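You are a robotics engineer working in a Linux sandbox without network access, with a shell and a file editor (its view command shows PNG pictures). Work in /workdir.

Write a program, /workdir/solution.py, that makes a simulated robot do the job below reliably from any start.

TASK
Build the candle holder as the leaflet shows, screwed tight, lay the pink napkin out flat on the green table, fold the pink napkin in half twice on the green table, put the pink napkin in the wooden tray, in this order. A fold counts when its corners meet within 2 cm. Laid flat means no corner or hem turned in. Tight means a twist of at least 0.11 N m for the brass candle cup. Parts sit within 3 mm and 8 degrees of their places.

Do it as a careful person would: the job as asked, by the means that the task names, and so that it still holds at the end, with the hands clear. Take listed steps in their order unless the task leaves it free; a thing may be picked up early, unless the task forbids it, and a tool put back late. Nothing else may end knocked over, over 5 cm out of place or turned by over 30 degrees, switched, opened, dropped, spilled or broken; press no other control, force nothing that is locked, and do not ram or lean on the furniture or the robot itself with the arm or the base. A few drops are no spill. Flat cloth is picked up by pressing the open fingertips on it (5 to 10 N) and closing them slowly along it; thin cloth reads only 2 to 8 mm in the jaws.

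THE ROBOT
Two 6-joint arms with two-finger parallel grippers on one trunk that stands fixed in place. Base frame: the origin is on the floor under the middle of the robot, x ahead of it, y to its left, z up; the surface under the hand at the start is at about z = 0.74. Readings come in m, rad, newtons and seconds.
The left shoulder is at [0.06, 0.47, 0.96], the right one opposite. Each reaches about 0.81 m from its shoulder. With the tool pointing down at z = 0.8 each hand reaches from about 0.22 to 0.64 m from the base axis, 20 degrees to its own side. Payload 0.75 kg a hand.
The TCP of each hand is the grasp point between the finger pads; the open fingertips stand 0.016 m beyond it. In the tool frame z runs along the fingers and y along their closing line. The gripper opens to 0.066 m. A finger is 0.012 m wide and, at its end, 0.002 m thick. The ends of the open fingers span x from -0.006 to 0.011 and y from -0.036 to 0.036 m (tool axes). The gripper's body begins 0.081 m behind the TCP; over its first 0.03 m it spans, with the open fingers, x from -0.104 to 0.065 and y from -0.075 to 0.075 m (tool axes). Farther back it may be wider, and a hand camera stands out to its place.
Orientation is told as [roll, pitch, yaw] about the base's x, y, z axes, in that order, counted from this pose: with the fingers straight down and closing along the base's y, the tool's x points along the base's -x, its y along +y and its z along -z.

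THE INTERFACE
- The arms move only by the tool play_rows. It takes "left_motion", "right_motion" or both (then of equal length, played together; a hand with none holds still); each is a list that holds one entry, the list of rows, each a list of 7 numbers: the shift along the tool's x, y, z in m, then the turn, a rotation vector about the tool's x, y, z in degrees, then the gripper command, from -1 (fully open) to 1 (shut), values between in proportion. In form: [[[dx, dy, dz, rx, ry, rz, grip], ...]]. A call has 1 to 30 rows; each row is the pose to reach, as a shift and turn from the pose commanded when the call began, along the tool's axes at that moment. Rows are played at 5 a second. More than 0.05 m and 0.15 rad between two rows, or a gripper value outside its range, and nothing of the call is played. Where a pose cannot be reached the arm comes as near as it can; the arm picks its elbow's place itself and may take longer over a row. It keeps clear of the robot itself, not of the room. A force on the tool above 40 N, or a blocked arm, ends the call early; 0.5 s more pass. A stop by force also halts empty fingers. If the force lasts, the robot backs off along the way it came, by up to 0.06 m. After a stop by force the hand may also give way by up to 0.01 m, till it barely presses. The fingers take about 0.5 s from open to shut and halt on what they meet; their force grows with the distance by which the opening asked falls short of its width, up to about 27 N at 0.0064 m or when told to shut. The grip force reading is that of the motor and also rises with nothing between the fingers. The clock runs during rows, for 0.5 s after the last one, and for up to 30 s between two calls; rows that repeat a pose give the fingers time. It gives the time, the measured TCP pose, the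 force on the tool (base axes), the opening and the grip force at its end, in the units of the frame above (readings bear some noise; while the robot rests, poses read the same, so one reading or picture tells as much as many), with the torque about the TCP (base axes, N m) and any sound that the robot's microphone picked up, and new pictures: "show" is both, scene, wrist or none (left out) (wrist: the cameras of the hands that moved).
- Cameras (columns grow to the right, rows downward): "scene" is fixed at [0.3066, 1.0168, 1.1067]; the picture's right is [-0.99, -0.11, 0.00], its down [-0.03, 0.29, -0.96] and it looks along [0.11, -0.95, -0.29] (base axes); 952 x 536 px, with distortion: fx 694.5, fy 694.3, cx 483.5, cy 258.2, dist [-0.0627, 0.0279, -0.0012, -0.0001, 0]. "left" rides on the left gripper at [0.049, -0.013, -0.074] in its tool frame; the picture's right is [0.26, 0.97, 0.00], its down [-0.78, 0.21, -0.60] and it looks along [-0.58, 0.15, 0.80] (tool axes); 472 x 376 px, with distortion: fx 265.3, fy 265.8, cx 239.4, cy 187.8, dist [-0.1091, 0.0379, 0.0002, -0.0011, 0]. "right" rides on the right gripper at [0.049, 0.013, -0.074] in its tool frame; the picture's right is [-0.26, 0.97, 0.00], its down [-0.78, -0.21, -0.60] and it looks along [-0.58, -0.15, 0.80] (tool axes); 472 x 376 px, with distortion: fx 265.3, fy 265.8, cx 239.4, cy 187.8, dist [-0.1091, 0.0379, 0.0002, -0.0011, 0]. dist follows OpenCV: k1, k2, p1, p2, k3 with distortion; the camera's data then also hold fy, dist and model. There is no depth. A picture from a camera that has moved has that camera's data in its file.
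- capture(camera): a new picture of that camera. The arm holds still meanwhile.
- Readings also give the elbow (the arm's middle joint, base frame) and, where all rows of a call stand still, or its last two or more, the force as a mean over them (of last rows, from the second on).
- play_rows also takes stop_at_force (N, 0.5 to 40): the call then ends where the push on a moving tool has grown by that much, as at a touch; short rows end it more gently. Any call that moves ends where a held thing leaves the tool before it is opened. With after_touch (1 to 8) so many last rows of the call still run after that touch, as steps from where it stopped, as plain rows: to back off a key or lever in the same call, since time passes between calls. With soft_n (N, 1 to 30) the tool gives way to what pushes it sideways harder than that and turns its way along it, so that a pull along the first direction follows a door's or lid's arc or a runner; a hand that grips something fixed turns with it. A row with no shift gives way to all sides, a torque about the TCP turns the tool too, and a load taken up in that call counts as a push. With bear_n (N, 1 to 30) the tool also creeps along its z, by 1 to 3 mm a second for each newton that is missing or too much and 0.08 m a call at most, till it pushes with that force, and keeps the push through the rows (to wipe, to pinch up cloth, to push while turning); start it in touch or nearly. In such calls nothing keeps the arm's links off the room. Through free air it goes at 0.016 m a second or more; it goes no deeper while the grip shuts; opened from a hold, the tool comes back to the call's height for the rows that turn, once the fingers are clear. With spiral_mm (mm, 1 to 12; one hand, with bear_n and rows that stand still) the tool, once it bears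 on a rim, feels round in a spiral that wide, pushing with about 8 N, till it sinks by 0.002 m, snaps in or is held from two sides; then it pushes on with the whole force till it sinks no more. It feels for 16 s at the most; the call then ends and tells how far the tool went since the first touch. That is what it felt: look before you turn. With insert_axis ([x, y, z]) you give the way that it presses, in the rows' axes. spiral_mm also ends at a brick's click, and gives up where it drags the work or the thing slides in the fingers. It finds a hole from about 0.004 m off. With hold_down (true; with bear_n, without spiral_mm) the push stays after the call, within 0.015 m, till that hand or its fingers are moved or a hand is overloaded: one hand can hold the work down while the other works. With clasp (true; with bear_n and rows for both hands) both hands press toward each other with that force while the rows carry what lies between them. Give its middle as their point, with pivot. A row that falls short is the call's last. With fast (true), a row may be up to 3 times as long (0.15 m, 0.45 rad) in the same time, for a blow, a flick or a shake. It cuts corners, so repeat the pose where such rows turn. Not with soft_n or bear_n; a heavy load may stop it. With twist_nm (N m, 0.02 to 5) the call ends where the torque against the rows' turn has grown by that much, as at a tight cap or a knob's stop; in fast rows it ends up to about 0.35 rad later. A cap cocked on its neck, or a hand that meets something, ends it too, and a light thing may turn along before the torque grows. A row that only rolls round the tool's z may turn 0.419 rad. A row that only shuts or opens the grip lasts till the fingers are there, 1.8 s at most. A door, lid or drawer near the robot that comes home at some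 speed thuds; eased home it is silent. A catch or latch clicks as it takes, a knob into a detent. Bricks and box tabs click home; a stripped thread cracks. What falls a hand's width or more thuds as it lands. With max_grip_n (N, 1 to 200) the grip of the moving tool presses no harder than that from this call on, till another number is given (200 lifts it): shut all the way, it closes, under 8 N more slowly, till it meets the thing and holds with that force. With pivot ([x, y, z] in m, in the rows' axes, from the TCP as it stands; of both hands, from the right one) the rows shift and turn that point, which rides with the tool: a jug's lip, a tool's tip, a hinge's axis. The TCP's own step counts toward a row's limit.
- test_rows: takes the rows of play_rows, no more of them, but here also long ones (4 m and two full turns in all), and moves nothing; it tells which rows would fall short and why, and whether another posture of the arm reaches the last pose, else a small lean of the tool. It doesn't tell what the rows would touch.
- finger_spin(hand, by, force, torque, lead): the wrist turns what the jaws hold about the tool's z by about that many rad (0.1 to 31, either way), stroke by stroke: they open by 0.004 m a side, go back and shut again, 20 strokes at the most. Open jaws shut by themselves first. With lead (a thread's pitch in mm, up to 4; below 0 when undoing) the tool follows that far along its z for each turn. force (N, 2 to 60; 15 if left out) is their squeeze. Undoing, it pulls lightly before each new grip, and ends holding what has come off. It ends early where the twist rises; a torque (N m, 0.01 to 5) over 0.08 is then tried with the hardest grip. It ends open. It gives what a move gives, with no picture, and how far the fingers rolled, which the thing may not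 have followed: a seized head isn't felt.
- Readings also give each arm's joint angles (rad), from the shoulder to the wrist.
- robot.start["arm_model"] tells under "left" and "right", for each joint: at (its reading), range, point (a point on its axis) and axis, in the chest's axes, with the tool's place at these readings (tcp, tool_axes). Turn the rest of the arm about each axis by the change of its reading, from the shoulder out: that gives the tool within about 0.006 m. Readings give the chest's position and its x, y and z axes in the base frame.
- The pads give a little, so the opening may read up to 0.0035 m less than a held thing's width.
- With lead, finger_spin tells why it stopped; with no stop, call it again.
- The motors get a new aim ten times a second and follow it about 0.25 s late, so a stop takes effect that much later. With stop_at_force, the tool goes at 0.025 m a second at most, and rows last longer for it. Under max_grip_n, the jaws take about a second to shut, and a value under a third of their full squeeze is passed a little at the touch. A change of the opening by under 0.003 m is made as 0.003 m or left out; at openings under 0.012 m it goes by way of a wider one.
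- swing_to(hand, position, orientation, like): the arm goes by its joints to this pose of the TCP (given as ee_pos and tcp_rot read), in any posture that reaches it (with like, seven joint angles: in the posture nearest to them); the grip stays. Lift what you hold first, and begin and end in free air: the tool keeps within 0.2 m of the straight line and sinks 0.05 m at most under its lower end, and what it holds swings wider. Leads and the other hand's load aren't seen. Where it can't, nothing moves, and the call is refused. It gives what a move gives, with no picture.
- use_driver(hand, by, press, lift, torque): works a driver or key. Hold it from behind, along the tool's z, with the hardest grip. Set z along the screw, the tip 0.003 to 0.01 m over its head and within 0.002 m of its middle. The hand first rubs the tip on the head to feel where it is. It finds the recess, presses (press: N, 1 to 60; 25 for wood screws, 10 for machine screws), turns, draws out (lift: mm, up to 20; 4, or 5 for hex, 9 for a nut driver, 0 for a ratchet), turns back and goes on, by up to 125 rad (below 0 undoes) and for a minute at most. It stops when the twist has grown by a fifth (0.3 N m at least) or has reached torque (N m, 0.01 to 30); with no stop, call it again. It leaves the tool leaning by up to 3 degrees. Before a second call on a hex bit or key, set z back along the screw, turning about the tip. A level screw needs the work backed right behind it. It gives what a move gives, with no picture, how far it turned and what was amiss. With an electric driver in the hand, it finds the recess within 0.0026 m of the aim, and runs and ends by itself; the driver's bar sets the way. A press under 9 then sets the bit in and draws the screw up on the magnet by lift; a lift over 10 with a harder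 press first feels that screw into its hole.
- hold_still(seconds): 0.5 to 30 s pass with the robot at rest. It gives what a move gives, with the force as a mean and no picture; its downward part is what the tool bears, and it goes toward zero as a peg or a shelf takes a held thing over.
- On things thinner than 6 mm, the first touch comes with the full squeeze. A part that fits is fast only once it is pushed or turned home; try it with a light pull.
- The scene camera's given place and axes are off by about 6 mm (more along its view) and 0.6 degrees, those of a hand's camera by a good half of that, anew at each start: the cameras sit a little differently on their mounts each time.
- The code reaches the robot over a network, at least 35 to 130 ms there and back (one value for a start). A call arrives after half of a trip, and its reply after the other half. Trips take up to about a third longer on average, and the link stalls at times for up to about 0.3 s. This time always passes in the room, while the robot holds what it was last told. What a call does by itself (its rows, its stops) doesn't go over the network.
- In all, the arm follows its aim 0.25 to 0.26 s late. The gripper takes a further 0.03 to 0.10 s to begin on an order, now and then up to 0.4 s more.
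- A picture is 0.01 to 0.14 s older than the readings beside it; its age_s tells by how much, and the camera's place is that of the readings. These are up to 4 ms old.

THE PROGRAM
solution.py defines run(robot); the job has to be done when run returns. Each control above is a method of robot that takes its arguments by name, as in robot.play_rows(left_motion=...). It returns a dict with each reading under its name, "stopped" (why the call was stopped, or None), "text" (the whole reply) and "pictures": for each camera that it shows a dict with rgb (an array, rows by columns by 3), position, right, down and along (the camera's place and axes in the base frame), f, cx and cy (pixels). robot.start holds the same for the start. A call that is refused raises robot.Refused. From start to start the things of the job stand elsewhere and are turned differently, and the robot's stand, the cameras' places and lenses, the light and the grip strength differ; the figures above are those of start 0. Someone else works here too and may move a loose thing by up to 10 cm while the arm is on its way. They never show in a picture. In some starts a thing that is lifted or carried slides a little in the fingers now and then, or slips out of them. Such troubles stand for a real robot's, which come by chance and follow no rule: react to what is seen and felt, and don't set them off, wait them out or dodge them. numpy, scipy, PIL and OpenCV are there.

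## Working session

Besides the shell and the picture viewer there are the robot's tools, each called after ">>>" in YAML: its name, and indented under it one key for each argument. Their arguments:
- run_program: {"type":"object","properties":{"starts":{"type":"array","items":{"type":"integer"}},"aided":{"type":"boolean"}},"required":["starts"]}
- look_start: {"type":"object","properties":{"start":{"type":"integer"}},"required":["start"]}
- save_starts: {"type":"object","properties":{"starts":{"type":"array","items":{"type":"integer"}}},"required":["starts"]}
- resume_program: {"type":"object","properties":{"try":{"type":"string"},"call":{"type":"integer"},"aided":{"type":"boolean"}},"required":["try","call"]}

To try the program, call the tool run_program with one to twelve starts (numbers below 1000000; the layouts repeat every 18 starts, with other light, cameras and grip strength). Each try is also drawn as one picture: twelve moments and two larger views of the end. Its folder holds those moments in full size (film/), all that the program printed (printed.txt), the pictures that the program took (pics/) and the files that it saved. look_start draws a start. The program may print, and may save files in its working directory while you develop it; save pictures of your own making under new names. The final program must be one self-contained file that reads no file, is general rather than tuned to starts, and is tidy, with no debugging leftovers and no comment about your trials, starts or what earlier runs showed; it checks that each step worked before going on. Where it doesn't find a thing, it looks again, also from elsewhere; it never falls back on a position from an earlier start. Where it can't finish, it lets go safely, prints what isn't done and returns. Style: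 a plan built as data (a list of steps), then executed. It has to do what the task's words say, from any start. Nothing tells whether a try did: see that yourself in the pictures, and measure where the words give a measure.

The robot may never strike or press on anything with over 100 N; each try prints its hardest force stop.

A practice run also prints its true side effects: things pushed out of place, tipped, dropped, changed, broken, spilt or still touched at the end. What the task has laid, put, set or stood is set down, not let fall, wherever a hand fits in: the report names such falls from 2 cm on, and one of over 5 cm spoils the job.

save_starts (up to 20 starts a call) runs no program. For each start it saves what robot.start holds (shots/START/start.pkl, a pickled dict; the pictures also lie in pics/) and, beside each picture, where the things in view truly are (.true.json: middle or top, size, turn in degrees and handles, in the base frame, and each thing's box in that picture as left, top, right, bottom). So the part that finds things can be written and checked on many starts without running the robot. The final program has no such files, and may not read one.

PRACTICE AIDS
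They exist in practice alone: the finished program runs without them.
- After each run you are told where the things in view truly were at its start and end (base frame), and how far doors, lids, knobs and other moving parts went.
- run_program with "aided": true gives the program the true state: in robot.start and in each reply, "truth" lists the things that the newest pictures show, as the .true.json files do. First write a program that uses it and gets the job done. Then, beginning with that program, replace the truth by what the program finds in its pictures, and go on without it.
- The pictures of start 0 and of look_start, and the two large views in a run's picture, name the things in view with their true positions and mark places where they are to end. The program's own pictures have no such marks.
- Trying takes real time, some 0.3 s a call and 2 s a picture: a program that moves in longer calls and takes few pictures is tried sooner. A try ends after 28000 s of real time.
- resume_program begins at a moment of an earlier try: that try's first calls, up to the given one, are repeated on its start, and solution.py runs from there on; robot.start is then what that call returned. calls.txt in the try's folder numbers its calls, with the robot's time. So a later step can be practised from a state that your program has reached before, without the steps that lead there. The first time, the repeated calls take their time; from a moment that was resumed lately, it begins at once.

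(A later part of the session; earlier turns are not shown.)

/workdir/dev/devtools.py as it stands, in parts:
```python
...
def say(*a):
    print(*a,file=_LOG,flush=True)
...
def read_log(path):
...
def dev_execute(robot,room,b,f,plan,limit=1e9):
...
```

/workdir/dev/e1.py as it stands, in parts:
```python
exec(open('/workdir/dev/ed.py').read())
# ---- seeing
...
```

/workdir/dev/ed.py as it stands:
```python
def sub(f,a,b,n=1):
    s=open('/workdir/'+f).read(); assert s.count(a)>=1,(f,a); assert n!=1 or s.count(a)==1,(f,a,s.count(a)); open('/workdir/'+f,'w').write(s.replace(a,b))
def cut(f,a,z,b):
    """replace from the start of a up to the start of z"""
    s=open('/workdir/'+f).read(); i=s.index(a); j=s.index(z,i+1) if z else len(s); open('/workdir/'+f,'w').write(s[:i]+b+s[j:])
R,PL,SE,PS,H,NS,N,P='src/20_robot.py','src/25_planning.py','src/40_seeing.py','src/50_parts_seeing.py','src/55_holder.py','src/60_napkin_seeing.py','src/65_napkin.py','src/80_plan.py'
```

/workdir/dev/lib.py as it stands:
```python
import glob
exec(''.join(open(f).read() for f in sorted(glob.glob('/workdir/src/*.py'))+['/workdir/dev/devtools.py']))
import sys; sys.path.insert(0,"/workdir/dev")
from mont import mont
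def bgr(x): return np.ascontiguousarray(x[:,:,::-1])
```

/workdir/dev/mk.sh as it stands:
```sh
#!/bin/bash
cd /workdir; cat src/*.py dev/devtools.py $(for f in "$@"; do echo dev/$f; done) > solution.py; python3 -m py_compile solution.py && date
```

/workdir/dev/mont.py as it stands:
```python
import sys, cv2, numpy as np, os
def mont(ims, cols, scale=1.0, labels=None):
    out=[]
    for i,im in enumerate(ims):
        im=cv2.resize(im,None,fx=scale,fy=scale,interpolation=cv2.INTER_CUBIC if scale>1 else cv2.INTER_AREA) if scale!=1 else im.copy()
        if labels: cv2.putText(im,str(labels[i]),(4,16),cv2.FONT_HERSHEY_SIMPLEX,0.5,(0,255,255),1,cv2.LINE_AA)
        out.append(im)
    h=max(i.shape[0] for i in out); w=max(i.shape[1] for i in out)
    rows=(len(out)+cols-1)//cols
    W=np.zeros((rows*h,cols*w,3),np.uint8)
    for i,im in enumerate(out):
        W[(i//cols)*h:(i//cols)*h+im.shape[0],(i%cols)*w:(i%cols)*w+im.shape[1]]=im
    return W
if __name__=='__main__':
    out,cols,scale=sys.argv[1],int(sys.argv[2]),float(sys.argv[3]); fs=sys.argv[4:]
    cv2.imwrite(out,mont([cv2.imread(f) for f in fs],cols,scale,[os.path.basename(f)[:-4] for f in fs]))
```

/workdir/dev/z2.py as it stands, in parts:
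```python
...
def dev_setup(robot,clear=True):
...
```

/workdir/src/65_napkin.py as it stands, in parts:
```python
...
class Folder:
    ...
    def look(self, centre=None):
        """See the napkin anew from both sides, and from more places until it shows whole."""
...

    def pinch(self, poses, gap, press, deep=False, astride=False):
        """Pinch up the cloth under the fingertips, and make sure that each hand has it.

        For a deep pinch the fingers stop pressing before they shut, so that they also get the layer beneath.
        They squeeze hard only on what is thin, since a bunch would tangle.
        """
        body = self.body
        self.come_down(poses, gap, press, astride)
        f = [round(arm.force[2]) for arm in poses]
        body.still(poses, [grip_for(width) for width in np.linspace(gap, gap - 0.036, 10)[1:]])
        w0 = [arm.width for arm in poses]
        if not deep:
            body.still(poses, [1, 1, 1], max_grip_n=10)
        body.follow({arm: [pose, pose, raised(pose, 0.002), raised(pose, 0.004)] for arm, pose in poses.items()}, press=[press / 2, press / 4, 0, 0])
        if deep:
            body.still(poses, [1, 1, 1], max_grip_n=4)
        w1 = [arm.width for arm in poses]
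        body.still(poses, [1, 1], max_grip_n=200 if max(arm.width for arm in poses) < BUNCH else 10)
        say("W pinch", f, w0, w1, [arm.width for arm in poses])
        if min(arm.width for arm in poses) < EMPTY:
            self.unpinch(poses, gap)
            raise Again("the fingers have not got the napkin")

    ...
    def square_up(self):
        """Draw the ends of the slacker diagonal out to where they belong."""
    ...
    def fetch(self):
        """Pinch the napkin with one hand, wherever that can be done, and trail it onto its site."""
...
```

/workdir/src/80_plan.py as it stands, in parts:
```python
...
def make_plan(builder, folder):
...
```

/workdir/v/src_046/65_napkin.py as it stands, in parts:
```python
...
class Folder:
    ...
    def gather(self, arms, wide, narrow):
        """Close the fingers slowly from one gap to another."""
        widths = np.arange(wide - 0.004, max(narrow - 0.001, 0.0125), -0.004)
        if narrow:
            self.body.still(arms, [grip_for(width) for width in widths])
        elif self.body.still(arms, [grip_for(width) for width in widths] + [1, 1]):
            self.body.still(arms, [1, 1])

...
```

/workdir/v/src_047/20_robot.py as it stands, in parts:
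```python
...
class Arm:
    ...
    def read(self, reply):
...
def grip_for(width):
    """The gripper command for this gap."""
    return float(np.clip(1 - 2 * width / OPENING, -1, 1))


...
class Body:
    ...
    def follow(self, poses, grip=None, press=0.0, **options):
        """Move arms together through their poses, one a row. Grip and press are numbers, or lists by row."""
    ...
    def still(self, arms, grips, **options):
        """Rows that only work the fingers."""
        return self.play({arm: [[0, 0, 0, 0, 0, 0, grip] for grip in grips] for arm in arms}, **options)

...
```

```bash
cd /workdir; grep -hE 'stopped|SHORT' runs/04[4-7]_start*/dev.txt | sed -E 's/.*(stopped[^:]*): /\1: /; s/[0-9.]+//g' | cut -c1-90 | sort | uniq -c; cat > /tmp/z0.py <<'EOF'
EOF
python3 - <<'EOF'
s=open('/workdir/dev/z0.py').read()
s=s.replace("n.is_flat=lambda:True; f.napkin=n","n.is_flat=lambda:True; f.napkin=n").replace("f.square_up(); f.look();","f.square_up(); f.look(); f.fetch(); f.look();").replace("globals()['DOUBLED']=0.002","globals()['DOUBLED']=0.001")
open('/workdir/dev/z0.py','w').write(s)
EOF
dev/mk.sh z2.py z0.py; RUN=038_start11 VAR=3 python3 dev/fake.py 038_start11 2,3,5,6,8,9,17,19,21,22 2>&1 | grep -E '!!!|Error|^W|File' | cut -c1-200
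```

```text
      1 W SHORT left [     ] [    ]
      1 W SHORT left [     ] [   ]
      3 W SHORT left [   ] [  ]
      1 W SHORT left [  ] [  ]
      1 W SHORT right [  -   ] [  -   ]
      1 W SHORT right [  -  ] [  -  ]
      3 stopped in row  (left hand): the force on the tool passed its limit at  N (the readings ar
     39 stopped in row  (left hand): the held thing left the tool; the commanded pose is now the m
      2 stopped in row  (right hand): the force on the tool passed its limit at  N (the readings a
     41 stopped in row  (right hand): the held thing left the tool; the commanded pose is now the 
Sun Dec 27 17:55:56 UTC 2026
W napkin [0.3833 0.0345] 0.31818359375 (array([ 0.4208, -0.3524]), 0.07368019649586592)
W cleared {'birch foot': [0.44, 0.36], 'leaf collar': [0.3, 0.37], 'berry ring': [0.38, 0.21], 'drip dish': [0.56, 0.25], 'candle cup': [0.57, 0.15], 'candle': [0.3, 0.46]}
W site (array([0.412, 0.   ]), 0.0)
W sweep -1 282 0.6 -0.04 3.51 [31, 55] [0.3029 0.1032] [ 0.2976 -0.038 ]
W True
W pinch [0, -1] [np.float64(0.014), np.float64(0.014)] [0.002, 0.002] [0.002, 0.002]
W carried [0.002, 0.002] [[436, 31, 1], [473, -26, 8], [392, -87, 1], [309, 135, 1]]
W carried [0.002, 0.002] [[436, 31, 1], [473, -26, 8], [392, -87, 1], [309, 135, 1]]
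W carried [0.002, 0.002] [[436, 31, 1], [473, -26, 8], [392, -87, 1], [309, 135, 1]]
W sweep 1 308 0 0.0 4.41 [40, 31] [0.55 0.12] [ 0.55  -0.117]
W pinch [0, -1] [np.float64(0.014), np.float64(0.014)] [0.002, 0.002] [0.002, 0.002]
W carried [0.002, 0.002] [[436, 31, 1], [473, -26, 8], [392, -87, 1], [309, 135, 1]]
W carried [0.002, 0.002] [[436, 31, 1], [473, -26, 8], [392, -87, 1], [309, 135, 1]]
W carried [0.002, 0.002] [[436, 31, 1], [473, -26, 8], [392, -87, 1], [309, 135, 1]]
W sweep -1 319 0 -1.57 5.06 [34, 34] [0.5379 0.148 ] [0.2861 0.148 ]
W pinch [0, -1] [np.float64(0.014), np.float64(0.014)] [0.002, 0.002] [0.002, 0.002]
W carried [0.002, 0.002] [[436, 31, 1], [473, -26, 8], [392, -87, 1], [309, 135, 1]]
W carried [0.002, 0.002] [[436, 31, 1], [473, -26, 8], [392, -87, 1], [309, 135, 1]]
W carried [0.002, 0.002] [[436, 31, 1], [473, -26, 8], [392, -87, 1], [309, 135, 1]]
W sweep -1 319 0 1.57 5.06 [34, 34] [ 0.2861 -0.148 ] [ 0.5379 -0.148 ]
W pinch [0, -1] [np.float64(0.014), np.float64(0.014)] [0.002, 0.002] [0.002, 0.002]
W carried [0.002, 0.002] [[436, 31, 1], [473, -26, 8], [392, -87, 1], [309, 135, 1]]
W carried [0.002, 0.002] [[436, 31, 1], [473, -26, 8], [392, -87, 1], [309, 135, 1]]
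W carried [0.002, 0.002] [[436, 31, 1], [473, -26, 8], [392, -87, 1], [309, 135, 1]]
W square 1 0.2 (array([0.412, 0.   ]), 0.0)
W down [array([-0.,  1., -1.]), array([-2., -1., -1.])] [array([ 1., -0., -0.]), array([ 0., -0., -1.])]
W slid [array([-1.,  1., -1.]), array([-3., -1., -1.])] [array([ 1., -0., -0.]), array([ 0., -0., -1.])]
W fetch [0.46 0.  ] 0.0 0.0
W pinch [-1] [np.float64(0.014)] [0.002] [0.002]
W carried [0.002] [[436, 31, 1], [473, -26, 8], [392, -87, 1], [309, 135, 1]]
W fold (array([0.412, 0.   ]), 0.0) (array([0.395, 0.07 ]), 0.18000000000000002) 0.286 [[-0.0, -0.0, -0.0, -0.0, -0.0, -0.0, -0.0], [-0.0, -0.0, -0.0, -0.0, -0.0, -0.0, -0.0]] [0.4, 0.55]
W line left [0. 0.]
W line right [-0.  0.]
W e [array([ 2.8, -3.1,  1. ]), array([2.1, 2.3, 0.8])]
W e [array([-0.6,  0.6,  1. ]), array([-0.1, -0.1,  0.7])]
W pinch [0, -1] [np.float64(0.014), np.float64(0.014)] [0.002, 0.002] [0.002, 0.002]
W carried [0.002, 0.002] [[436, 31, 1], [473, -26, 8], [392, -87, 1], [309, 135, 1]]
W carried [0.002, 0.002] [[436, 31, 1], [473, -26, 8], [392, -87, 1], [309, 135, 1]]
W fold (array([0.393 , 0.0696]), -1.3907963313516944) (array([0.4375, 0.036 ]), -0.9) 0.118 [[0.2, 0.2, 0.2, 0.2, 0.2, 0.2, 0.2], [-0.5, -0.4, -0.4, -0.4, -0.4, -0.4, -0.4]] [0.7, 0.55]
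W line left [-0.0027  0.0148]
W line right [-0.0016  0.0089]
W e [array([1.4, 2.6, 1.7]), array([ 4.5, -3.4,  2.6])]
W e [array([-0.4,  0.1,  1.3]), array([2.8, 0.4, 3.6])]
W pinch [0, -1] [np.float64(0.021), np.float64(0.021)] [0.002, 0.002] [0.002, 0.002]
W carried [0.002, 0.002] [[436, 31, 1], [473, -26, 8], [392, -87, 1], [309, 135, 1]]
W carried [0.002, 0.002] [[436, 31, 1], [473, -26, 8], [392, -87, 1], [309, 135, 1]]
W tray (array([ 0.4124, -0.3339]), 0.05740398372703483) (array([ 0.4208, -0.3524]), 0.07368019649586592) [0.422, -0.355, 0.754]
W carry kind -3.26 [[2.97, -0.2, -0.76, 0.03, 0.0], [2.98, -0.4, -0.85, 0.12, 0.0]]
W pinch [-1] [np.float64(0.009)] [0.002] [0.002]
W carried [0.002] [[436, 31, 1], [473, -26, 8], [392, -87, 1], [309, 135, 1]]
W carried [0.002] [[436, 31, 1], [473, -26, 8], [392, -87, 1], [309, 135, 1]]
W carried [0.002] [[436, 31, 1], [473, -26, 8], [392, -87, 1], [309, 135, 1]]
W the napkin is not in view
W mem 799.488
```

```bash
cd /workdir; grep -hE 'left the tool' runs/047_start*/dev.txt | sed -E 's/.*play_rows //; s/\[[^]]*\] F\[[^]]*\] Tz[-0-9.]+//g' | cut -c1-100 | sed -E 's/w0\.0([0-9]{2})[0-9]?/w\1/g; s/: the held.*//' | sort | uniq -c | sort -k2 | head -50; grep -h -m1 'left the tool' runs/047_start1/dev.txt; python3 - <<'EOF'
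exec(open('/workdir/dev/lib.py').read())
L=read_log('runs/047_start1')
print([r['stopped'] for n,k,r in L if r.get('stopped')][:1])
EOF
```

```text
      1  l:10  w02 r:10  w0.0 stopped in row 1 (right hand)
      1  l:11  w02 r:11  w0.0 stopped in row 10 (right hand)
      1  l:15  w0.0 r:15  w02 stopped in row 13 (left hand)
      1  l:15  w0.0 r:15  w02 stopped in row 4 (left hand)
      1  l:17  w0.0 r:17  w0.0 stopped in row 3 (right hand)
      1  l:19  w02 r:19  w0.0 stopped in row 15 (right hand)
      2  l:4  w12 r:4  w12 stopped in row 3 (right hand)
      1  l:4  w12 r:4  w13 stopped in row 3 (left hand)
      1  l:4  w12 r:4  w13 stopped in row 4 (right hand)
      1  l:4  w12 r:4  w14 stopped in row 3 (right hand)
      3  l:4  w13 r:4  w12 stopped in row 3 (left hand)
      1  l:4  w13 r:4  w12 stopped in row 4 (left hand)
      3  l:4  w13 r:4  w13 stopped in row 3 (left hand)
      4  l:4  w13 r:4  w13 stopped in row 3 (right hand)
      2  l:4  w13 r:4  w13 stopped in row 4 (left hand)
      3  l:4  w13 r:4  w13 stopped in row 4 (right hand)
      1  l:4  w14 r:4  w13 stopped in row 3 (right hand)
      1  l:4  w14 r:4  w13 stopped in row 4 (right hand)
      1 {'max_grip_n': 12} l:9  w12 r:9  w12 stopped in row 9 (left hand)
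      2 {'max_grip_n': 12} l:9  w12 r:9  w12 stopped in row 9 (right hand)
      5 {'max_grip_n': 12} l:9  w12 r:9  w13 stopped in row 9 (left hand)
      2 {'max_grip_n': 12} l:9  w12 r:9  w14 stopped in row 9 (left hand)
      1 {'max_grip_n': 12} l:9  w13 r:9  w12 stopped in row 9 (left hand)
      4 {'max_grip_n': 12} l:9  w13 r:9  w12 stopped in row 9 (right hand)
      2 {'max_grip_n': 12} l:9  w13 r:9  w13 stopped in row 9 (left hand)
      1 {'max_grip_n': 12} l:9  w13 r:9  w14 stopped in row 9 (left hand)
      2 {'max_grip_n': 12} l:9  w14 r:9  w12 stopped in row 9 (right hand)
      1 {'max_grip_n': 12} l:9  w14 r:9  w13 stopped in row 9 (left hand)
      1 {'max_grip_n': 12} l:9  w14 r:9  w13 stopped in row 9 (right hand)
      1 {'max_grip_n': 12} l:9  w19 r:9  w0.02 stopped in row 7 (right hand)
      1 {'max_grip_n': 12} l:9  w20 r:9  w21 stopped in row 7 (left hand)
      1 {'max_grip_n': 12} l:9  w29 r:9  w28 stopped in row 5 (left hand)
      1 {'max_grip_n': 12} l:9  w29 r:9  w30 stopped in row 4 (left hand)
      1 {'max_grip_n': 12} l:9  w37 r:9  w35 stopped in row 3 (right hand)
      1 {'max_grip_n': 12} r:9  w12 stopped in row 9 (right hand)
      1 {'max_grip_n': 12} r:9  w13 stopped in row 9 (right hand)
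  [27] t=44.0 rt=73 play_rows  l:4 [0.3564, 0.0099, 0.7579] F[-1.2, 2.5, 0.1] Tz-0.07 w0.0129 r:4 [0.479, -0.1412, 0.7594] F[3.3, 1.8, 0.2] Tz0.02 w0.0129 stopped in row 3 (right hand): the held thing left the tool; the commanded pose is now the measured one
['stopped in row 3 (right hand): the held thing left the tool; the commanded pose is now the measured one']
```

```bash
cd /workdir; cat > dev/e2.py <<'EOF'
exec(open('/workdir/dev/ed.py').read())
sub(N,'''        body.still(poses, [grip_for(width) for width in np.linspace(gap, gap - 0.036, 10)[1:]])
''','''        self.gather(poses, gap, max(gap - 0.036, 0.014), press)
''')
sub(N,'''    def pinch(self, poses''','''    def gather(self, poses, wide, narrow, press):
        """Close the pressing fingers slowly. Where the robot stops because the cloth slips, press anew and go on."""
        for _ in range(4):
            widths = np.linspace(wide, narrow, math.ceil((wide - narrow) / 0.0041) + 1)[1:]
            stopped = self.body.still(poses, [grip_for(width) for width in widths])
            wide = max(arm.width for arm in poses)
            if not stopped or wide < narrow + 0.003:
                return
            say("W regather", wide)
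            self.body.follow({arm: [pose] * 2 for arm, pose in poses.items()}, grip=grip_for(wide), press=[press / 2, press])

    def pinch(self, poses''')
EOF
python3 dev/e2.py; cat > dev/z8.py <<'EOF'
KEYS=[4,22,40,58,11,29,47,65,1,10,15,51]
VARIANTS=dict(zip(KEYS,[0,1,3,1,1,0,3,0,1,0,1,0]))
def run(robot):
    robot,body,room,b,f=dev_setup(robot)
    dev_execute(robot,room,b,f,make_plan(b,f)[9:15],1250)
EOF
dev/mk.sh z2.py z0.py; RUN=038_start11 VAR=3 python3 dev/fake.py 038_start11 2,3,5,6,8,9,17,19,21,22 2>&1 | grep -E '!!!|Error|File|^W (mem|the)' | cut -c1-200; dev/mk.sh z2.py z8.py
```

```text
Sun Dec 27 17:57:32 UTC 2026
W the napkin is not in view
W mem 799.528
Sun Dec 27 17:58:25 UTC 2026
```

>>> run_program:
  starts: [4,22,40,58,11,29,47,65,1,10,15,51]
  aided: true

```text
start 4: the program ran to its end; ended at 362 s after 202 calls; force stops 0; side effects: none; picture: runs/048_start4/film.png
truly, at the start (base frame, m): birch foot middle [0.448, 0.24, 0.769], turned 80.0 degrees; teal leaf collar middle [0.333, 0.472, 0.746], turned 74.0 degrees; red berry ring middle [0.464, 0.46, 0.746], turned 24.0 degrees; brass drip dish middle [0.306, 0.241, 0.745], turned 159.0 degrees; short red candle middle [0.473, 0.379, 0.777], turned -174.0 degrees; brass candle cup middle [0.539, 0.205, 0.755], turned -31.0 degrees; pink napkin middle [0.377, 0.057, 0.755], its own corners [[0.406, 0.096, 0.741], [0.459, 0.038, 0.744], [0.405, -0.079, 0.741], [0.29, 0.142, 0.741]], 33% lying open; green table top [0.555, 0.05, 0.74], turned -90.0 degrees; wooden tray top [0.514, -0.271, 0.745], turned -104.0 degrees; wooden tray middle [0.514, -0.271, 0.754], turned -104.0 degrees; candle holder leaflet middle [0.766, 0.241, 0.873], turned -82.0 degrees
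truly, at the end (base frame, m): birch foot middle [0.453, 0.354, 0.769], turned 73.0 degrees; teal leaf collar middle [0.333, 0.472, 0.746], turned 74.0 degrees; red berry ring middle [0.464, 0.46, 0.746], turned 24.0 degrees; brass drip dish middle [0.31, 0.333, 0.745], turned 152.0 degrees; short red candle middle [0.48, 0.404, 0.777], turned 163.0 degrees; brass candle cup middle [0.541, 0.315, 0.755], turned -33.0 degrees; pink napkin middle [0.515, -0.282, 0.75], its own corners [[0.457, -0.186, 0.747], [0.455, -0.201, 0.75], [0.458, -0.189, 0.748], [0.461, -0.187, 0.747]], 24% lying open; green table top [0.555, 0.05, 0.74], turned -90.0 degrees; wooden tray top [0.514, -0.271, 0.745], turned -104.0 degrees; wooden tray middle [0.514, -0.271, 0.754], turned -104.0 degrees; twine roll middle [0.385, -0.55, 0.759], turned -90.0 degrees
truly, parts that move: brown mailer left inner wall turns from 90 (shut) to 0 (open) degrees: -0 at the start, -0 to -0 on the way, -0 at the end; brown mailer left lid wing turns from 90 (shut) to 0 (open) degrees: 0 at the start, 0 to 0 on the way, 0 at the end; brown mailer left back ear turns from 90 (shut) to 0 (open) degrees: 0 at the start, 0 to 0 on the way, 0 at the end; brown mailer left outer wall turns from 90 (shut) to 0 (open) degrees: -0 at the start, -0 to -0 on the way, -0 at the end; brown mailer left front ear turns from 90 (shut) to 0 (open) degrees: -0 at the start, -0 to -0 on the way, -0 at the end
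fold the napkin in half again: the fingers have not got the crease
left: [] rt 1159

start 22: the program ran to its end; ended at 439 s after 248 calls; force stops 0; side effects: none; picture: runs/048_start22/film.png
truly, at the start (base frame, m): birch foot middle [0.448, 0.241, 0.769], turned 80.0 degrees; teal leaf collar middle [0.333, 0.473, 0.746], turned 74.0 degrees; red berry ring middle [0.464, 0.46, 0.746], turned 24.0 degrees; brass drip dish middle [0.306, 0.242, 0.745], turned 159.0 degrees; short red candle middle [0.473, 0.379, 0.777], turned -174.0 degrees; brass candle cup middle [0.539, 0.205, 0.755], turned -31.0 degrees; pink napkin middle [0.377, 0.057, 0.755], its own corners [[0.406, 0.096, 0.741], [0.459, 0.039, 0.744], [0.405, -0.079, 0.741], [0.29, 0.142, 0.741]], 33% lying open; green table top [0.555, 0.05, 0.74], turned -90.0 degrees; wooden tray top [0.515, -0.271, 0.745], turned -104.0 degrees; wooden tray middle [0.515, -0.271, 0.754], turned -104.0 degrees
truly, at the end (base frame, m): birch foot middle [0.452, 0.351, 0.769], turned 77.0 degrees; teal leaf collar middle [0.333, 0.473, 0.746], turned 74.0 degrees; red berry ring middle [0.464, 0.46, 0.746], turned 24.0 degrees; brass drip dish middle [0.365, 0.335, 0.745], turned 89.0 degrees; short red candle middle [0.478, 0.402, 0.777], turned 170.0 degrees; brass candle cup middle [0.54, 0.318, 0.755], turned -25.0 degrees; pink napkin middle [0.301, 0.047, 0.75], its own corners [[0.382, 0.179, 0.741], [0.305, -0.083, 0.759], [0.34, -0.092, 0.741], [0.311, 0.196, 0.741]], 38% lying open; green table top [0.555, 0.05, 0.74], turned -90.0 degrees; wooden tray top [0.515, -0.271, 0.745], turned -104.0 degrees; wooden tray middle [0.515, -0.271, 0.754], turned -104.0 degrees
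truly, parts that move: brown mailer left inner wall turns from 90 (shut) to 0 (open) degrees: -0 at the start, -0 to -0 on the way, -0 at the end; brown mailer left wall top turns from 90 (shut) to 0 (open) degrees: -0 at the start, -0 to -0 on the way, -0 at the end; brown mailer left outer wall turns from 90 (shut) to 0 (open) degrees: -0 at the start, -0 to -0 on the way, -0 at the end; brown mailer left back ear turns from 90 (shut) to 0 (open) degrees: 0 at the start, 0 to 0 on the way, 0 at the end; brown mailer left front ear turns from 90 (shut) to 0 (open) degrees: -0 at the start, -0 to -0 on the way, -0 at the end
lay the napkin out flat: the fingers have not got the napkin
fold the napkin in half again: the fingers have not got the crease
left: ['late'] rt 1268

start 40: the program ran to its end; ended at 465 s after 262 calls; force stops 0; side effects: none; picture: runs/048_start40/film.png
truly, at the start (base frame, m): birch foot middle [0.448, 0.24, 0.769], turned 80.0 degrees; teal leaf collar middle [0.333, 0.472, 0.746], turned 74.0 degrees; red berry ring middle [0.464, 0.46, 0.746], turned 24.0 degrees; brass drip dish middle [0.306, 0.241, 0.745], turned 159.0 degrees; short red candle middle [0.473, 0.379, 0.777], turned -174.0 degrees; brass candle cup middle [0.539, 0.205, 0.755], turned -31.0 degrees; pink napkin middle [0.377, 0.057, 0.755], its own corners [[0.406, 0.096, 0.741], [0.459, 0.038, 0.744], [0.405, -0.079, 0.741], [0.29, 0.142, 0.741]], 33% lying open; green table top [0.555, 0.05, 0.74], turned -90.0 degrees; wooden tray top [0.514, -0.271, 0.745], turned -104.0 degrees; wooden tray middle [0.514, -0.271, 0.754], turned -104.0 degrees
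truly, at the end (base frame, m): birch foot middle [0.452, 0.352, 0.769], turned 76.0 degrees; teal leaf collar middle [0.333, 0.472, 0.746], turned 74.0 degrees; red berry ring middle [0.464, 0.46, 0.746], turned 24.0 degrees; brass drip dish middle [0.31, 0.334, 0.745], turned 153.0 degrees; short red candle middle [0.478, 0.403, 0.777], turned 169.0 degrees; brass candle cup middle [0.543, 0.319, 0.755], turned -28.0 degrees; pink napkin middle [0.397, 0.061, 0.742], its own corners [[0.233, -0.09, 0.748], [0.244, 0.227, 0.746], [0.533, 0.207, 0.741], [0.507, -0.04, 0.741]], 94% lying open; green table top [0.555, 0.05, 0.74], turned -90.0 degrees; wooden tray top [0.514, -0.271, 0.745], turned -104.0 degrees; wooden tray middle [0.514, -0.271, 0.754], turned -104.0 degrees
truly, parts that move: light switch rocker turns from -7 (shut) to 7 (open) degrees: 7 at the start, 7 to 7 on the way, 7 at the end
fold the napkin in half again: the fingers have not got the crease
fold the napkin in half again: the fingers have not got the crease
lay the napkin out flat: the fingers have not got the napkin
lay the napkin out flat: the fingers have not got the napkin
left: ['late'] rt 1309

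start 58: the program ran to its end; ended at 486 s after 266 calls; force stops 0; side effects: none; picture: runs/048_start58/film.png
truly, at the start (base frame, m): birch foot middle [0.448, 0.24, 0.769], turned 80.0 degrees; teal leaf collar middle [0.333, 0.472, 0.746], turned 74.0 degrees; red berry ring middle [0.464, 0.46, 0.746], turned 24.0 degrees; brass drip dish middle [0.306, 0.241, 0.745], turned 159.0 degrees; short red candle middle [0.473, 0.379, 0.777], turned -174.0 degrees; brass candle cup middle [0.539, 0.205, 0.755], turned -31.0 degrees; pink napkin middle [0.377, 0.057, 0.755], its own corners [[0.406, 0.096, 0.741], [0.459, 0.038, 0.744], [0.405, -0.079, 0.741], [0.29, 0.142, 0.741]], 33% lying open; green table top [0.555, 0.05, 0.74], turned -90.0 degrees; wooden tray top [0.514, -0.271, 0.745], turned -104.0 degrees; candle holder leaflet middle [0.766, 0.241, 0.873], turned -82.0 degrees
truly, at the end (base frame, m): birch foot middle [0.451, 0.355, 0.769], turned 74.0 degrees; teal leaf collar middle [0.333, 0.472, 0.746], turned 74.0 degrees; red berry ring middle [0.464, 0.46, 0.746], turned 24.0 degrees; brass drip dish middle [0.309, 0.331, 0.745], turned 151.0 degrees; short red candle middle [0.48, 0.404, 0.777], turned 175.0 degrees; brass candle cup middle [0.543, 0.32, 0.755], turned -24.0 degrees; pink napkin middle [0.38, 0.07, 0.742], its own corners [[0.56, -0.067, 0.742], [0.242, -0.112, 0.741], [0.26, 0.202, 0.741], [0.514, 0.247, 0.744]], 92% lying open; green table top [0.555, 0.05, 0.74], turned -90.0 degrees; wooden tray top [0.514, -0.271, 0.745], turned -104.0 degrees; wooden tray middle [0.514, -0.271, 0.754], turned -104.0 degrees
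fold the napkin in half again: the fingers have not got the crease
left: ['late'] rt 1338

start 11: the program ran to its end; ended at 462 s after 257 calls; force stops 0; side effects: none; picture: runs/048_start11/film.png
truly, at the start (base frame, m): birch foot middle [0.439, 0.361, 0.769], turned 174.0 degrees; teal leaf collar middle [0.303, 0.368, 0.746], turned 88.0 degrees; red berry ring middle [0.379, 0.206, 0.746], turned 72.0 degrees; brass drip dish middle [0.559, 0.246, 0.745], turned 171.0 degrees; short red candle middle [0.303, 0.463, 0.777], turned 33.0 degrees; brass candle cup middle [0.573, 0.148, 0.755], turned 120.0 degrees; pink napkin middle [0.395, 0.024, 0.756], its own corners [[0.436, 0.031, 0.741], [0.473, -0.026, 0.748], [0.392, -0.087, 0.741], [0.309, 0.135, 0.741]], 31% lying open; green table top [0.555, 0.0, 0.74], turned -90.0 degrees; wooden tray top [0.422, -0.355, 0.745], turned -86.0 degrees; wooden tray middle [0.422, -0.355, 0.754], turned -86.0 degrees
truly, at the end (base frame, m): birch foot middle [0.447, 0.369, 0.769], turned 167.0 degrees; teal leaf collar middle [0.298, 0.371, 0.746], turned 95.0 degrees; red berry ring middle [0.377, 0.34, 0.746], turned 73.0 degrees; brass drip dish middle [0.555, 0.356, 0.745], turned -171.0 degrees; short red candle middle [0.303, 0.463, 0.777], turned 33.0 degrees; brass candle cup middle [0.573, 0.318, 0.755], turned 126.0 degrees; pink napkin middle [0.425, 0.021, 0.743], its own corners [[0.565, 0.099, 0.745], [0.592, -0.125, 0.741], [0.268, -0.146, 0.741], [0.325, 0.114, 0.741]], 87% lying open; green table top [0.555, 0.0, 0.74], turned -90.0 degrees; wooden tray top [0.422, -0.355, 0.745], turned -86.0 degrees; wooden tray middle [0.422, -0.355, 0.754], turned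 -86.0 degrees; candle holder leaflet middle [0.766, 0.185, 0.873], turned -84.0 degrees
truly, parts that move: brown mailer left inner wall turns from 90 (shut) to 0 (open) degrees: -0 at the start, -0 to -0 on the way, -0 at the end; brown mailer left outer wall turns from 90 (shut) to 0 (open) degrees: -0 at the start, -0 to -0 on the way, -0 at the end; brown mailer left front ear turns from 90 (shut) to 0 (open) degrees: -0 at the start, -0 to -0 on the way, -0 at the end; light switch rocker turns from -7 (shut) to 7 (open) degrees: 7 at the start, 7 to 7 on the way, 7 at the end
left: ['late'] rt 1321

start 29: the program ran to its end; ended at 450 s after 254 calls; force stops 0; side effects: none; picture: runs/048_start29/film.png
truly, at the start (base frame, m): birch foot middle [0.439, 0.361, 0.769], turned 174.0 degrees; teal leaf collar middle [0.303, 0.368, 0.746], turned 88.0 degrees; red berry ring middle [0.379, 0.206, 0.746], turned 72.0 degrees; brass drip dish middle [0.559, 0.246, 0.745], turned 171.0 degrees; short red candle middle [0.303, 0.463, 0.777], turned 33.0 degrees; brass candle cup middle [0.573, 0.148, 0.755], turned 120.0 degrees; pink napkin middle [0.395, 0.024, 0.756], its own corners [[0.436, 0.031, 0.741], [0.473, -0.026, 0.748], [0.392, -0.087, 0.741], [0.309, 0.135, 0.741]], 31% lying open; green table top [0.555, 0.0, 0.74], turned -90.0 degrees; wooden tray top [0.422, -0.355, 0.745], turned -86.0 degrees; wooden tray middle [0.422, -0.355, 0.754], turned -86.0 degrees
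truly, at the end (base frame, m): birch foot middle [0.451, 0.373, 0.769], turned 168.0 degrees; teal leaf collar middle [0.303, 0.368, 0.746], turned 88.0 degrees; red berry ring middle [0.382, 0.34, 0.746], turned 77.0 degrees; brass drip dish middle [0.549, 0.346, 0.745], turned -172.0 degrees; short red candle middle [0.303, 0.463, 0.777], turned 33.0 degrees; brass candle cup middle [0.583, 0.323, 0.755], turned 113.0 degrees; pink napkin middle [0.435, -0.012, 0.743], its own corners [[0.26, -0.135, 0.75], [0.35, 0.133, 0.744], [0.593, 0.124, 0.745], [0.542, -0.148, 0.741]], 84% lying open; green table top [0.555, 0.0, 0.74], turned -90.0 degrees; wooden tray top [0.422, -0.355, 0.745], turned -86.0 degrees; wooden tray middle [0.422, -0.355, 0.754], turned -86.0 degrees
truly, parts that move: light switch rocker turns from -7 (shut) to 7 (open) degrees: 7 at the start, 7 to 7 on the way, 7 at the end
left: ['late'] rt 1255

start 47: the program ran to its end; ended at 399 s after 224 calls; force stops 0; side effects: none; picture: runs/048_start47/film.png
truly, at the start (base frame, m): birch foot middle [0.439, 0.361, 0.769], turned 174.0 degrees; teal leaf collar middle [0.303, 0.368, 0.746], turned 88.0 degrees; red berry ring middle [0.379, 0.206, 0.746], turned 72.0 degrees; brass drip dish middle [0.559, 0.246, 0.745], turned 171.0 degrees; short red candle middle [0.303, 0.463, 0.777], turned 33.0 degrees; brass candle cup middle [0.573, 0.148, 0.755], turned 120.0 degrees; pink napkin middle [0.395, 0.024, 0.756], its own corners [[0.436, 0.031, 0.741], [0.473, -0.026, 0.748], [0.392, -0.087, 0.741], [0.309, 0.135, 0.741]], 31% lying open; green table top [0.555, 0.0, 0.74], turned -90.0 degrees; wooden tray top [0.422, -0.355, 0.745], turned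 -86.0 degrees; wooden tray middle [0.422, -0.355, 0.754], turned -86.0 degrees; candle holder leaflet middle [0.766, 0.185, 0.873], turned -84.0 degrees
truly, at the end (base frame, m): birch foot middle [0.45, 0.372, 0.769], turned 165.0 degrees; teal leaf collar middle [0.303, 0.368, 0.746], turned 88.0 degrees; red berry ring middle [0.381, 0.342, 0.746], turned 72.0 degrees; brass drip dish middle [0.554, 0.358, 0.745], turned 174.0 degrees; short red candle middle [0.303, 0.463, 0.777], turned 33.0 degrees; brass candle cup middle [0.574, 0.321, 0.755], turned 156.0 degrees; pink napkin middle [0.408, -0.008, 0.743], its own corners [[0.547, -0.137, 0.74], [0.254, -0.153, 0.749], [0.251, 0.158, 0.741], [0.556, 0.122, 0.752]], 87% lying open; green table top [0.555, 0.0, 0.74], turned -90.0 degrees; wooden tray top [0.422, -0.355, 0.745], turned -86.0 degrees; wooden tray middle [0.422, -0.355, 0.754], turned -86.0 degrees
truly, parts that move: brown mailer left inner wall turns from 90 (shut) to 0 (open) degrees: -0 at the start, -0 to -0 on the way, -0 at the end; brown mailer left outer wall turns from 90 (shut) to 0 (open) degrees: -0 at the start, -0 to -0 on the way, -0 at the end; brown mailer left front ear turns from 90 (shut) to 0 (open) degrees: -0 at the start, -0 to -0 on the way, -0 at the end
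left: ['late'] rt 1255

start 65: the program ran to its end; ended at 434 s after 240 calls; force stops 0; side effects: none; picture: runs/048_start65/film.png
truly, at the start (base frame, m): birch foot middle [0.439, 0.361, 0.769], turned 174.0 degrees; teal leaf collar middle [0.303, 0.368, 0.746], turned 88.0 degrees; red berry ring middle [0.379, 0.206, 0.746], turned 72.0 degrees; brass drip dish middle [0.559, 0.246, 0.745], turned 171.0 degrees; short red candle middle [0.303, 0.463, 0.777], turned 33.0 degrees; brass candle cup middle [0.573, 0.148, 0.755], turned 120.0 degrees; pink napkin middle [0.395, 0.024, 0.756], its own corners [[0.436, 0.031, 0.741], [0.473, -0.026, 0.748], [0.392, -0.087, 0.741], [0.309, 0.135, 0.741]], 31% lying open; green table top [0.555, 0.0, 0.74], turned -90.0 degrees; wooden tray top [0.422, -0.355, 0.745], turned -86.0 degrees; wooden tray middle [0.422, -0.355, 0.754], turned -86.0 degrees
truly, at the end (base frame, m): birch foot middle [0.448, 0.371, 0.769], turned 165.0 degrees; teal leaf collar middle [0.303, 0.368, 0.746], turned 87.0 degrees; red berry ring middle [0.379, 0.341, 0.746], turned 73.0 degrees; brass drip dish middle [0.559, 0.357, 0.745], turned -177.0 degrees; short red candle middle [0.303, 0.463, 0.777], turned 33.0 degrees; brass candle cup middle [0.575, 0.316, 0.755], turned 128.0 degrees; pink napkin middle [0.354, -0.015, 0.743], its own corners [[0.181, -0.126, 0.72], [0.234, 0.176, 0.744], [0.545, 0.1, 0.741], [0.447, -0.174, 0.741]], 87% lying open; green table top [0.555, 0.0, 0.74], turned -90.0 degrees; wooden tray top [0.422, -0.355, 0.745], turned -86.0 degrees; wooden tray middle [0.422, -0.355, 0.754], turned -86.0 degrees; candle holder leaflet middle [0.766, 0.185, 0.873], turned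 -84.0 degrees
truly, parts that move: brown mailer left inner wall turns from 90 (shut) to 0 (open) degrees: -0 at the start, -0 to -0 on the way, -0 at the end; brown mailer left wall top turns from 90 (shut) to 0 (open) degrees: -0 at the start, -0 to -0 on the way, -0 at the end; brown mailer left outer wall turns from 90 (shut) to 0 (open) degrees: -0 at the start, -0 to -0 on the way, -0 at the end; brown mailer left front ear turns from 90 (shut) to 0 (open) degrees: -0 at the start, -0 to -0 on the way, -0 at the end
lay the napkin out flat: the fingers have not got the napkin
left: ['late'] rt 1312

start 1: the program ran to its end; ended at 393 s after 222 calls; force stops 0; side effects: none; picture: runs/048_start1/film.png
truly, at the start (base frame, m): birch foot middle [0.542, 0.143, 0.769], turned 163.0 degrees; teal leaf collar middle [0.351, 0.387, 0.746], turned -91.0 degrees; red berry ring middle [0.491, 0.278, 0.746], turned 121.0 degrees; brass drip dish middle [0.634, 0.396, 0.745], turned -95.0 degrees; short red candle middle [0.413, 0.245, 0.777], turned -22.0 degrees; brass candle cup middle [0.474, 0.417, 0.755], turned -81.0 degrees; pink napkin middle [0.471, -0.018, 0.754], its own corners [[0.505, 0.012, 0.741], [0.566, -0.045, 0.741], [0.505, -0.158, 0.741], [0.351, 0.044, 0.741]], 36% lying open; green table top [0.605, 0.0, 0.74], turned -90.0 degrees; wooden tray top [0.477, -0.329, 0.745], turned -88.0 degrees; wooden tray middle [0.477, -0.329, 0.754], turned -88.0 degrees
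truly, at the end (base frame, m): birch foot middle [0.536, 0.359, 0.769], turned 172.0 degrees; teal leaf collar middle [0.351, 0.387, 0.746], turned -91.0 degrees; red berry ring middle [0.459, 0.365, 0.746], turned -163.0 degrees; brass drip dish middle [0.634, 0.396, 0.745], turned -95.0 degrees; short red candle middle [0.403, 0.321, 0.777], turned 19.0 degrees; brass candle cup middle [0.474, 0.417, 0.755], turned -81.0 degrees; pink napkin middle [0.371, -0.005, 0.742], its own corners [[0.439, 0.164, 0.745], [0.448, -0.155, 0.743], [0.442, -0.176, 0.741], [0.447, 0.15, 0.741]], 50% lying open; green table top [0.605, 0.0, 0.74], turned -90.0 degrees; wooden tray top [0.477, -0.329, 0.745], turned -88.0 degrees; wooden tray middle [0.477, -0.329, 0.754], turned -88.0 degrees
truly, parts that move: brown mailer left inner wall turns from 90 (shut) to 0 (open) degrees: -0 at the start, -0 to -0 on the way, -0 at the end; brown mailer left front ear turns from 90 (shut) to 0 (open) degrees: -0 at the start, -0 to -0 on the way, -0 at the end; brown mailer left outer wall turns from 90 (shut) to 0 (open) degrees: -0 at the start, -0 to -0 on the way, -0 at the end
lay the napkin out flat: the fingers have not got the napkin
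fold the napkin in half again: the fingers have not got the crease
left: ['late'] rt 1272

start 10: the program ran to its end; ended at 265 s after 149 calls; force stops 0; side effects: none; picture: runs/048_start10/film.png
truly, at the start (base frame, m): birch foot middle [0.574, 0.315, 0.769], turned -164.0 degrees; teal leaf collar middle [0.431, 0.376, 0.746], turned 162.0 degrees; red berry ring middle [0.436, 0.103, 0.746], turned -8.0 degrees; brass drip dish middle [0.527, 0.15, 0.745], turned 38.0 degrees; short red candle middle [0.574, 0.402, 0.777], turned 102.0 degrees; brass candle cup middle [0.698, 0.291, 0.755], turned -62.0 degrees; pink napkin middle [0.468, -0.088, 0.756], its own corners [[0.503, -0.055, 0.741], [0.55, -0.125, 0.741], [0.458, -0.247, 0.741], [0.368, -0.022, 0.741]], 35% lying open; green table top [0.655, -0.05, 0.74], turned -90.0 degrees; wooden tray top [0.567, -0.385, 0.745], turned -102.0 degrees; wooden tray middle [0.567, -0.385, 0.754], turned -102.0 degrees
truly, at the end (base frame, m): birch foot middle [0.519, 0.412, 0.769], turned -161.0 degrees; teal leaf collar middle [0.415, 0.414, 0.746], turned -154.0 degrees; red berry ring middle [0.435, 0.342, 0.746], turned -23.0 degrees; brass drip dish middle [0.527, 0.338, 0.745], turned 25.0 degrees; short red candle middle [0.579, 0.406, 0.777], turned 93.0 degrees; brass candle cup middle [0.693, 0.322, 0.755], turned -61.0 degrees; pink napkin middle [0.582, -0.391, 0.75], its own corners [[0.545, -0.3, 0.755], [0.549, -0.296, 0.749], [0.534, -0.287, 0.753], [0.535, -0.288, 0.746]], 26% lying open; green table top [0.655, -0.05, 0.74], turned -90.0 degrees; wooden tray top [0.567, -0.385, 0.745], turned -102.0 degrees; wooden tray middle [0.567, -0.385, 0.754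], turned -102.0 degrees; twine roll middle [0.485, -0.65, 0.759], turned -90.0 degrees
truly, parts that move: light switch rocker turns from -7 (shut) to 7 (open) degrees: 7 at the start, 7 to 7 on the way, 7 at the end; brown mailer left inner wall turns from 90 (shut) to 0 (open) degrees: -0 at the start, -0 to -0 on the way, -0 at the end; brown mailer left wall top turns from 90 (shut) to 0 (open) degrees: -0 at the start, -0 to -0 on the way, -0 at the end; brown mailer left back ear turns from 90 (shut) to 0 (open) degrees: 0 at the start, 0 to 0 on the way, 0 at the end; brown mailer left lid wing turns from 90 (shut) to 0 (open) degrees: 0 at the start, 0 to 0 on the way, 0 at the end; brown mailer left outer wall turns from 90 (shut) to 0 (open) degrees: -0 at the start, -0 to -0 on the way, -0 at the end; brown mailer left front ear turns from 90 (shut) to 0 (open) degrees: -0 at the start, -0 to -0 on the way, -0 at the end
left: [] rt 831

start 15: the program ran to its end; ended at 431 s after 239 calls; force stops 1, the hardest at 40 N; side effects: none; picture: runs/048_start15/film.png
truly, at the start (base frame, m): birch foot middle [0.543, 0.26, 0.769], turned -11.0 degrees; teal leaf collar middle [0.507, 0.468, 0.746], turned -109.0 degrees; red berry ring middle [0.634, 0.433, 0.746], turned 33.0 degrees; brass drip dish middle [0.431, 0.215, 0.745], turned -141.0 degrees; short red candle middle [0.424, 0.308, 0.777], turned 31.0 degrees; brass candle cup middle [0.656, 0.228, 0.755], turned 114.0 degrees; pink napkin middle [0.522, 0.051, 0.76], its own corners [[0.564, 0.078, 0.74], [0.61, 0.03, 0.758], [0.578, 0.013, 0.758], [0.402, 0.091, 0.741]], 27% lying open; green table top [0.605, 0.05, 0.74], turned -90.0 degrees; wooden tray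 top [0.515, -0.295, 0.745], turned -88.0 degrees
truly, at the end (base frame, m): birch foot middle [0.541, 0.358, 0.769], turned -3.0 degrees; teal leaf collar middle [0.507, 0.468, 0.746], turned -109.0 degrees; red berry ring middle [0.634, 0.433, 0.746], turned 33.0 degrees; brass drip dish middle [0.427, 0.341, 0.745], turned -125.0 degrees; short red candle middle [0.418, 0.377, 0.777], turned 63.0 degrees; brass candle cup middle [0.652, 0.326, 0.753], turned -180.0 degrees; pink napkin middle [0.457, 0.005, 0.742], its own corners [[0.3, 0.171, 0.744], [0.607, 0.145, 0.74], [0.618, -0.157, 0.743], [0.319, -0.127, 0.741]], 95% lying open; green table top [0.605, 0.05, 0.74], turned -90.0 degrees; wooden tray top [0.515, -0.295, 0.745], turned -88.0 degrees; wooden tray middle [0.515, -0.295, 0.754], turned -88.0 degrees; twine roll middle [0.435, -0.55, 0.759], turned -90.0 degrees; candle holder leaflet middle [0.814, 0.246, 0.873], turned -95.0 degrees
truly, parts that move: brown mailer left inner wall turns from 90 (shut) to 0 (open) degrees: -0 at the start, -0 to -0 on the way, -0 at the end; brown mailer left front ear turns from 90 (shut) to 0 (open) degrees: -0 at the start, -0 to -0 on the way, -0 at the end; brown mailer left outer wall turns from 90 (shut) to 0 (open) degrees: -0 at the start, -0 to -0 on the way, -0 at the end; light switch rocker turns from -7 (shut) to 7 (open) degrees: 7 at the start, 7 to 7 on the way, 7 at the end
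lay the napkin out flat: the fingers have not got the napkin
left: ['late'] rt 1279

start 51: the program ran to its end; ended at 460 s after 269 calls; force stops 0; side effects: none; picture: runs/048_start51/film.png
truly, at the start (base frame, m): birch foot middle [0.543, 0.26, 0.769], turned -11.0 degrees; teal leaf collar middle [0.507, 0.468, 0.746], turned -109.0 degrees; red berry ring middle [0.634, 0.433, 0.746], turned 33.0 degrees; brass drip dish middle [0.431, 0.215, 0.745], turned -141.0 degrees; short red candle middle [0.424, 0.308, 0.777], turned 31.0 degrees; brass candle cup middle [0.656, 0.228, 0.755], turned 114.0 degrees; pink napkin middle [0.522, 0.051, 0.76], its own corners [[0.564, 0.078, 0.74], [0.61, 0.03, 0.758], [0.578, 0.013, 0.758], [0.402, 0.091, 0.741]], 27% lying open; green table top [0.605, 0.05, 0.74], turned -90.0 degrees; wooden tray top [0.515, -0.295, 0.745], turned -88.0 degrees
truly, at the end (base frame, m): birch foot middle [0.538, 0.359, 0.769], turned -4.0 degrees; teal leaf collar middle [0.507, 0.468, 0.746], turned -109.0 degrees; red berry ring middle [0.634, 0.433, 0.746], turned 33.0 degrees; brass drip dish middle [0.426, 0.338, 0.745], turned -122.0 degrees; short red candle middle [0.419, 0.375, 0.777], turned 76.0 degrees; brass candle cup middle [0.654, 0.329, 0.755], turned 162.0 degrees; pink napkin middle [0.45, 0.02, 0.741], its own corners [[0.287, 0.185, 0.742], [0.6, 0.166, 0.749], [0.612, -0.141, 0.742], [0.292, -0.139, 0.75]], 98% lying open; green table top [0.605, 0.05, 0.74], turned -90.0 degrees; wooden tray top [0.515, -0.295, 0.745], turned -88.0 degrees; wooden tray middle [0.515, -0.295, 0.754], turned -88.0 degrees; twine roll middle [0.435, -0.55, 0.759], turned -90.0 degrees
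truly, parts that move: brown mailer left inner wall turns from 90 (shut) to 0 (open) degrees: -0 at the start, -0 to -0 on the way, -0 at the end; brown mailer left wall top turns from 90 (shut) to 0 (open) degrees: -0 at the start, -0 to -0 on the way, -0 at the end; brown mailer left front ear turns from 90 (shut) to 0 (open) degrees: -0 at the start, -0 to -0 on the way, -0 at the end; brown mailer left outer wall turns from 90 (shut) to 0 (open) degrees: -0 at the start, -0 to -0 on the way, -0 at the end
fold the napkin in half again: the fingers have not got the crease
left: ['late'] rt 1286
```

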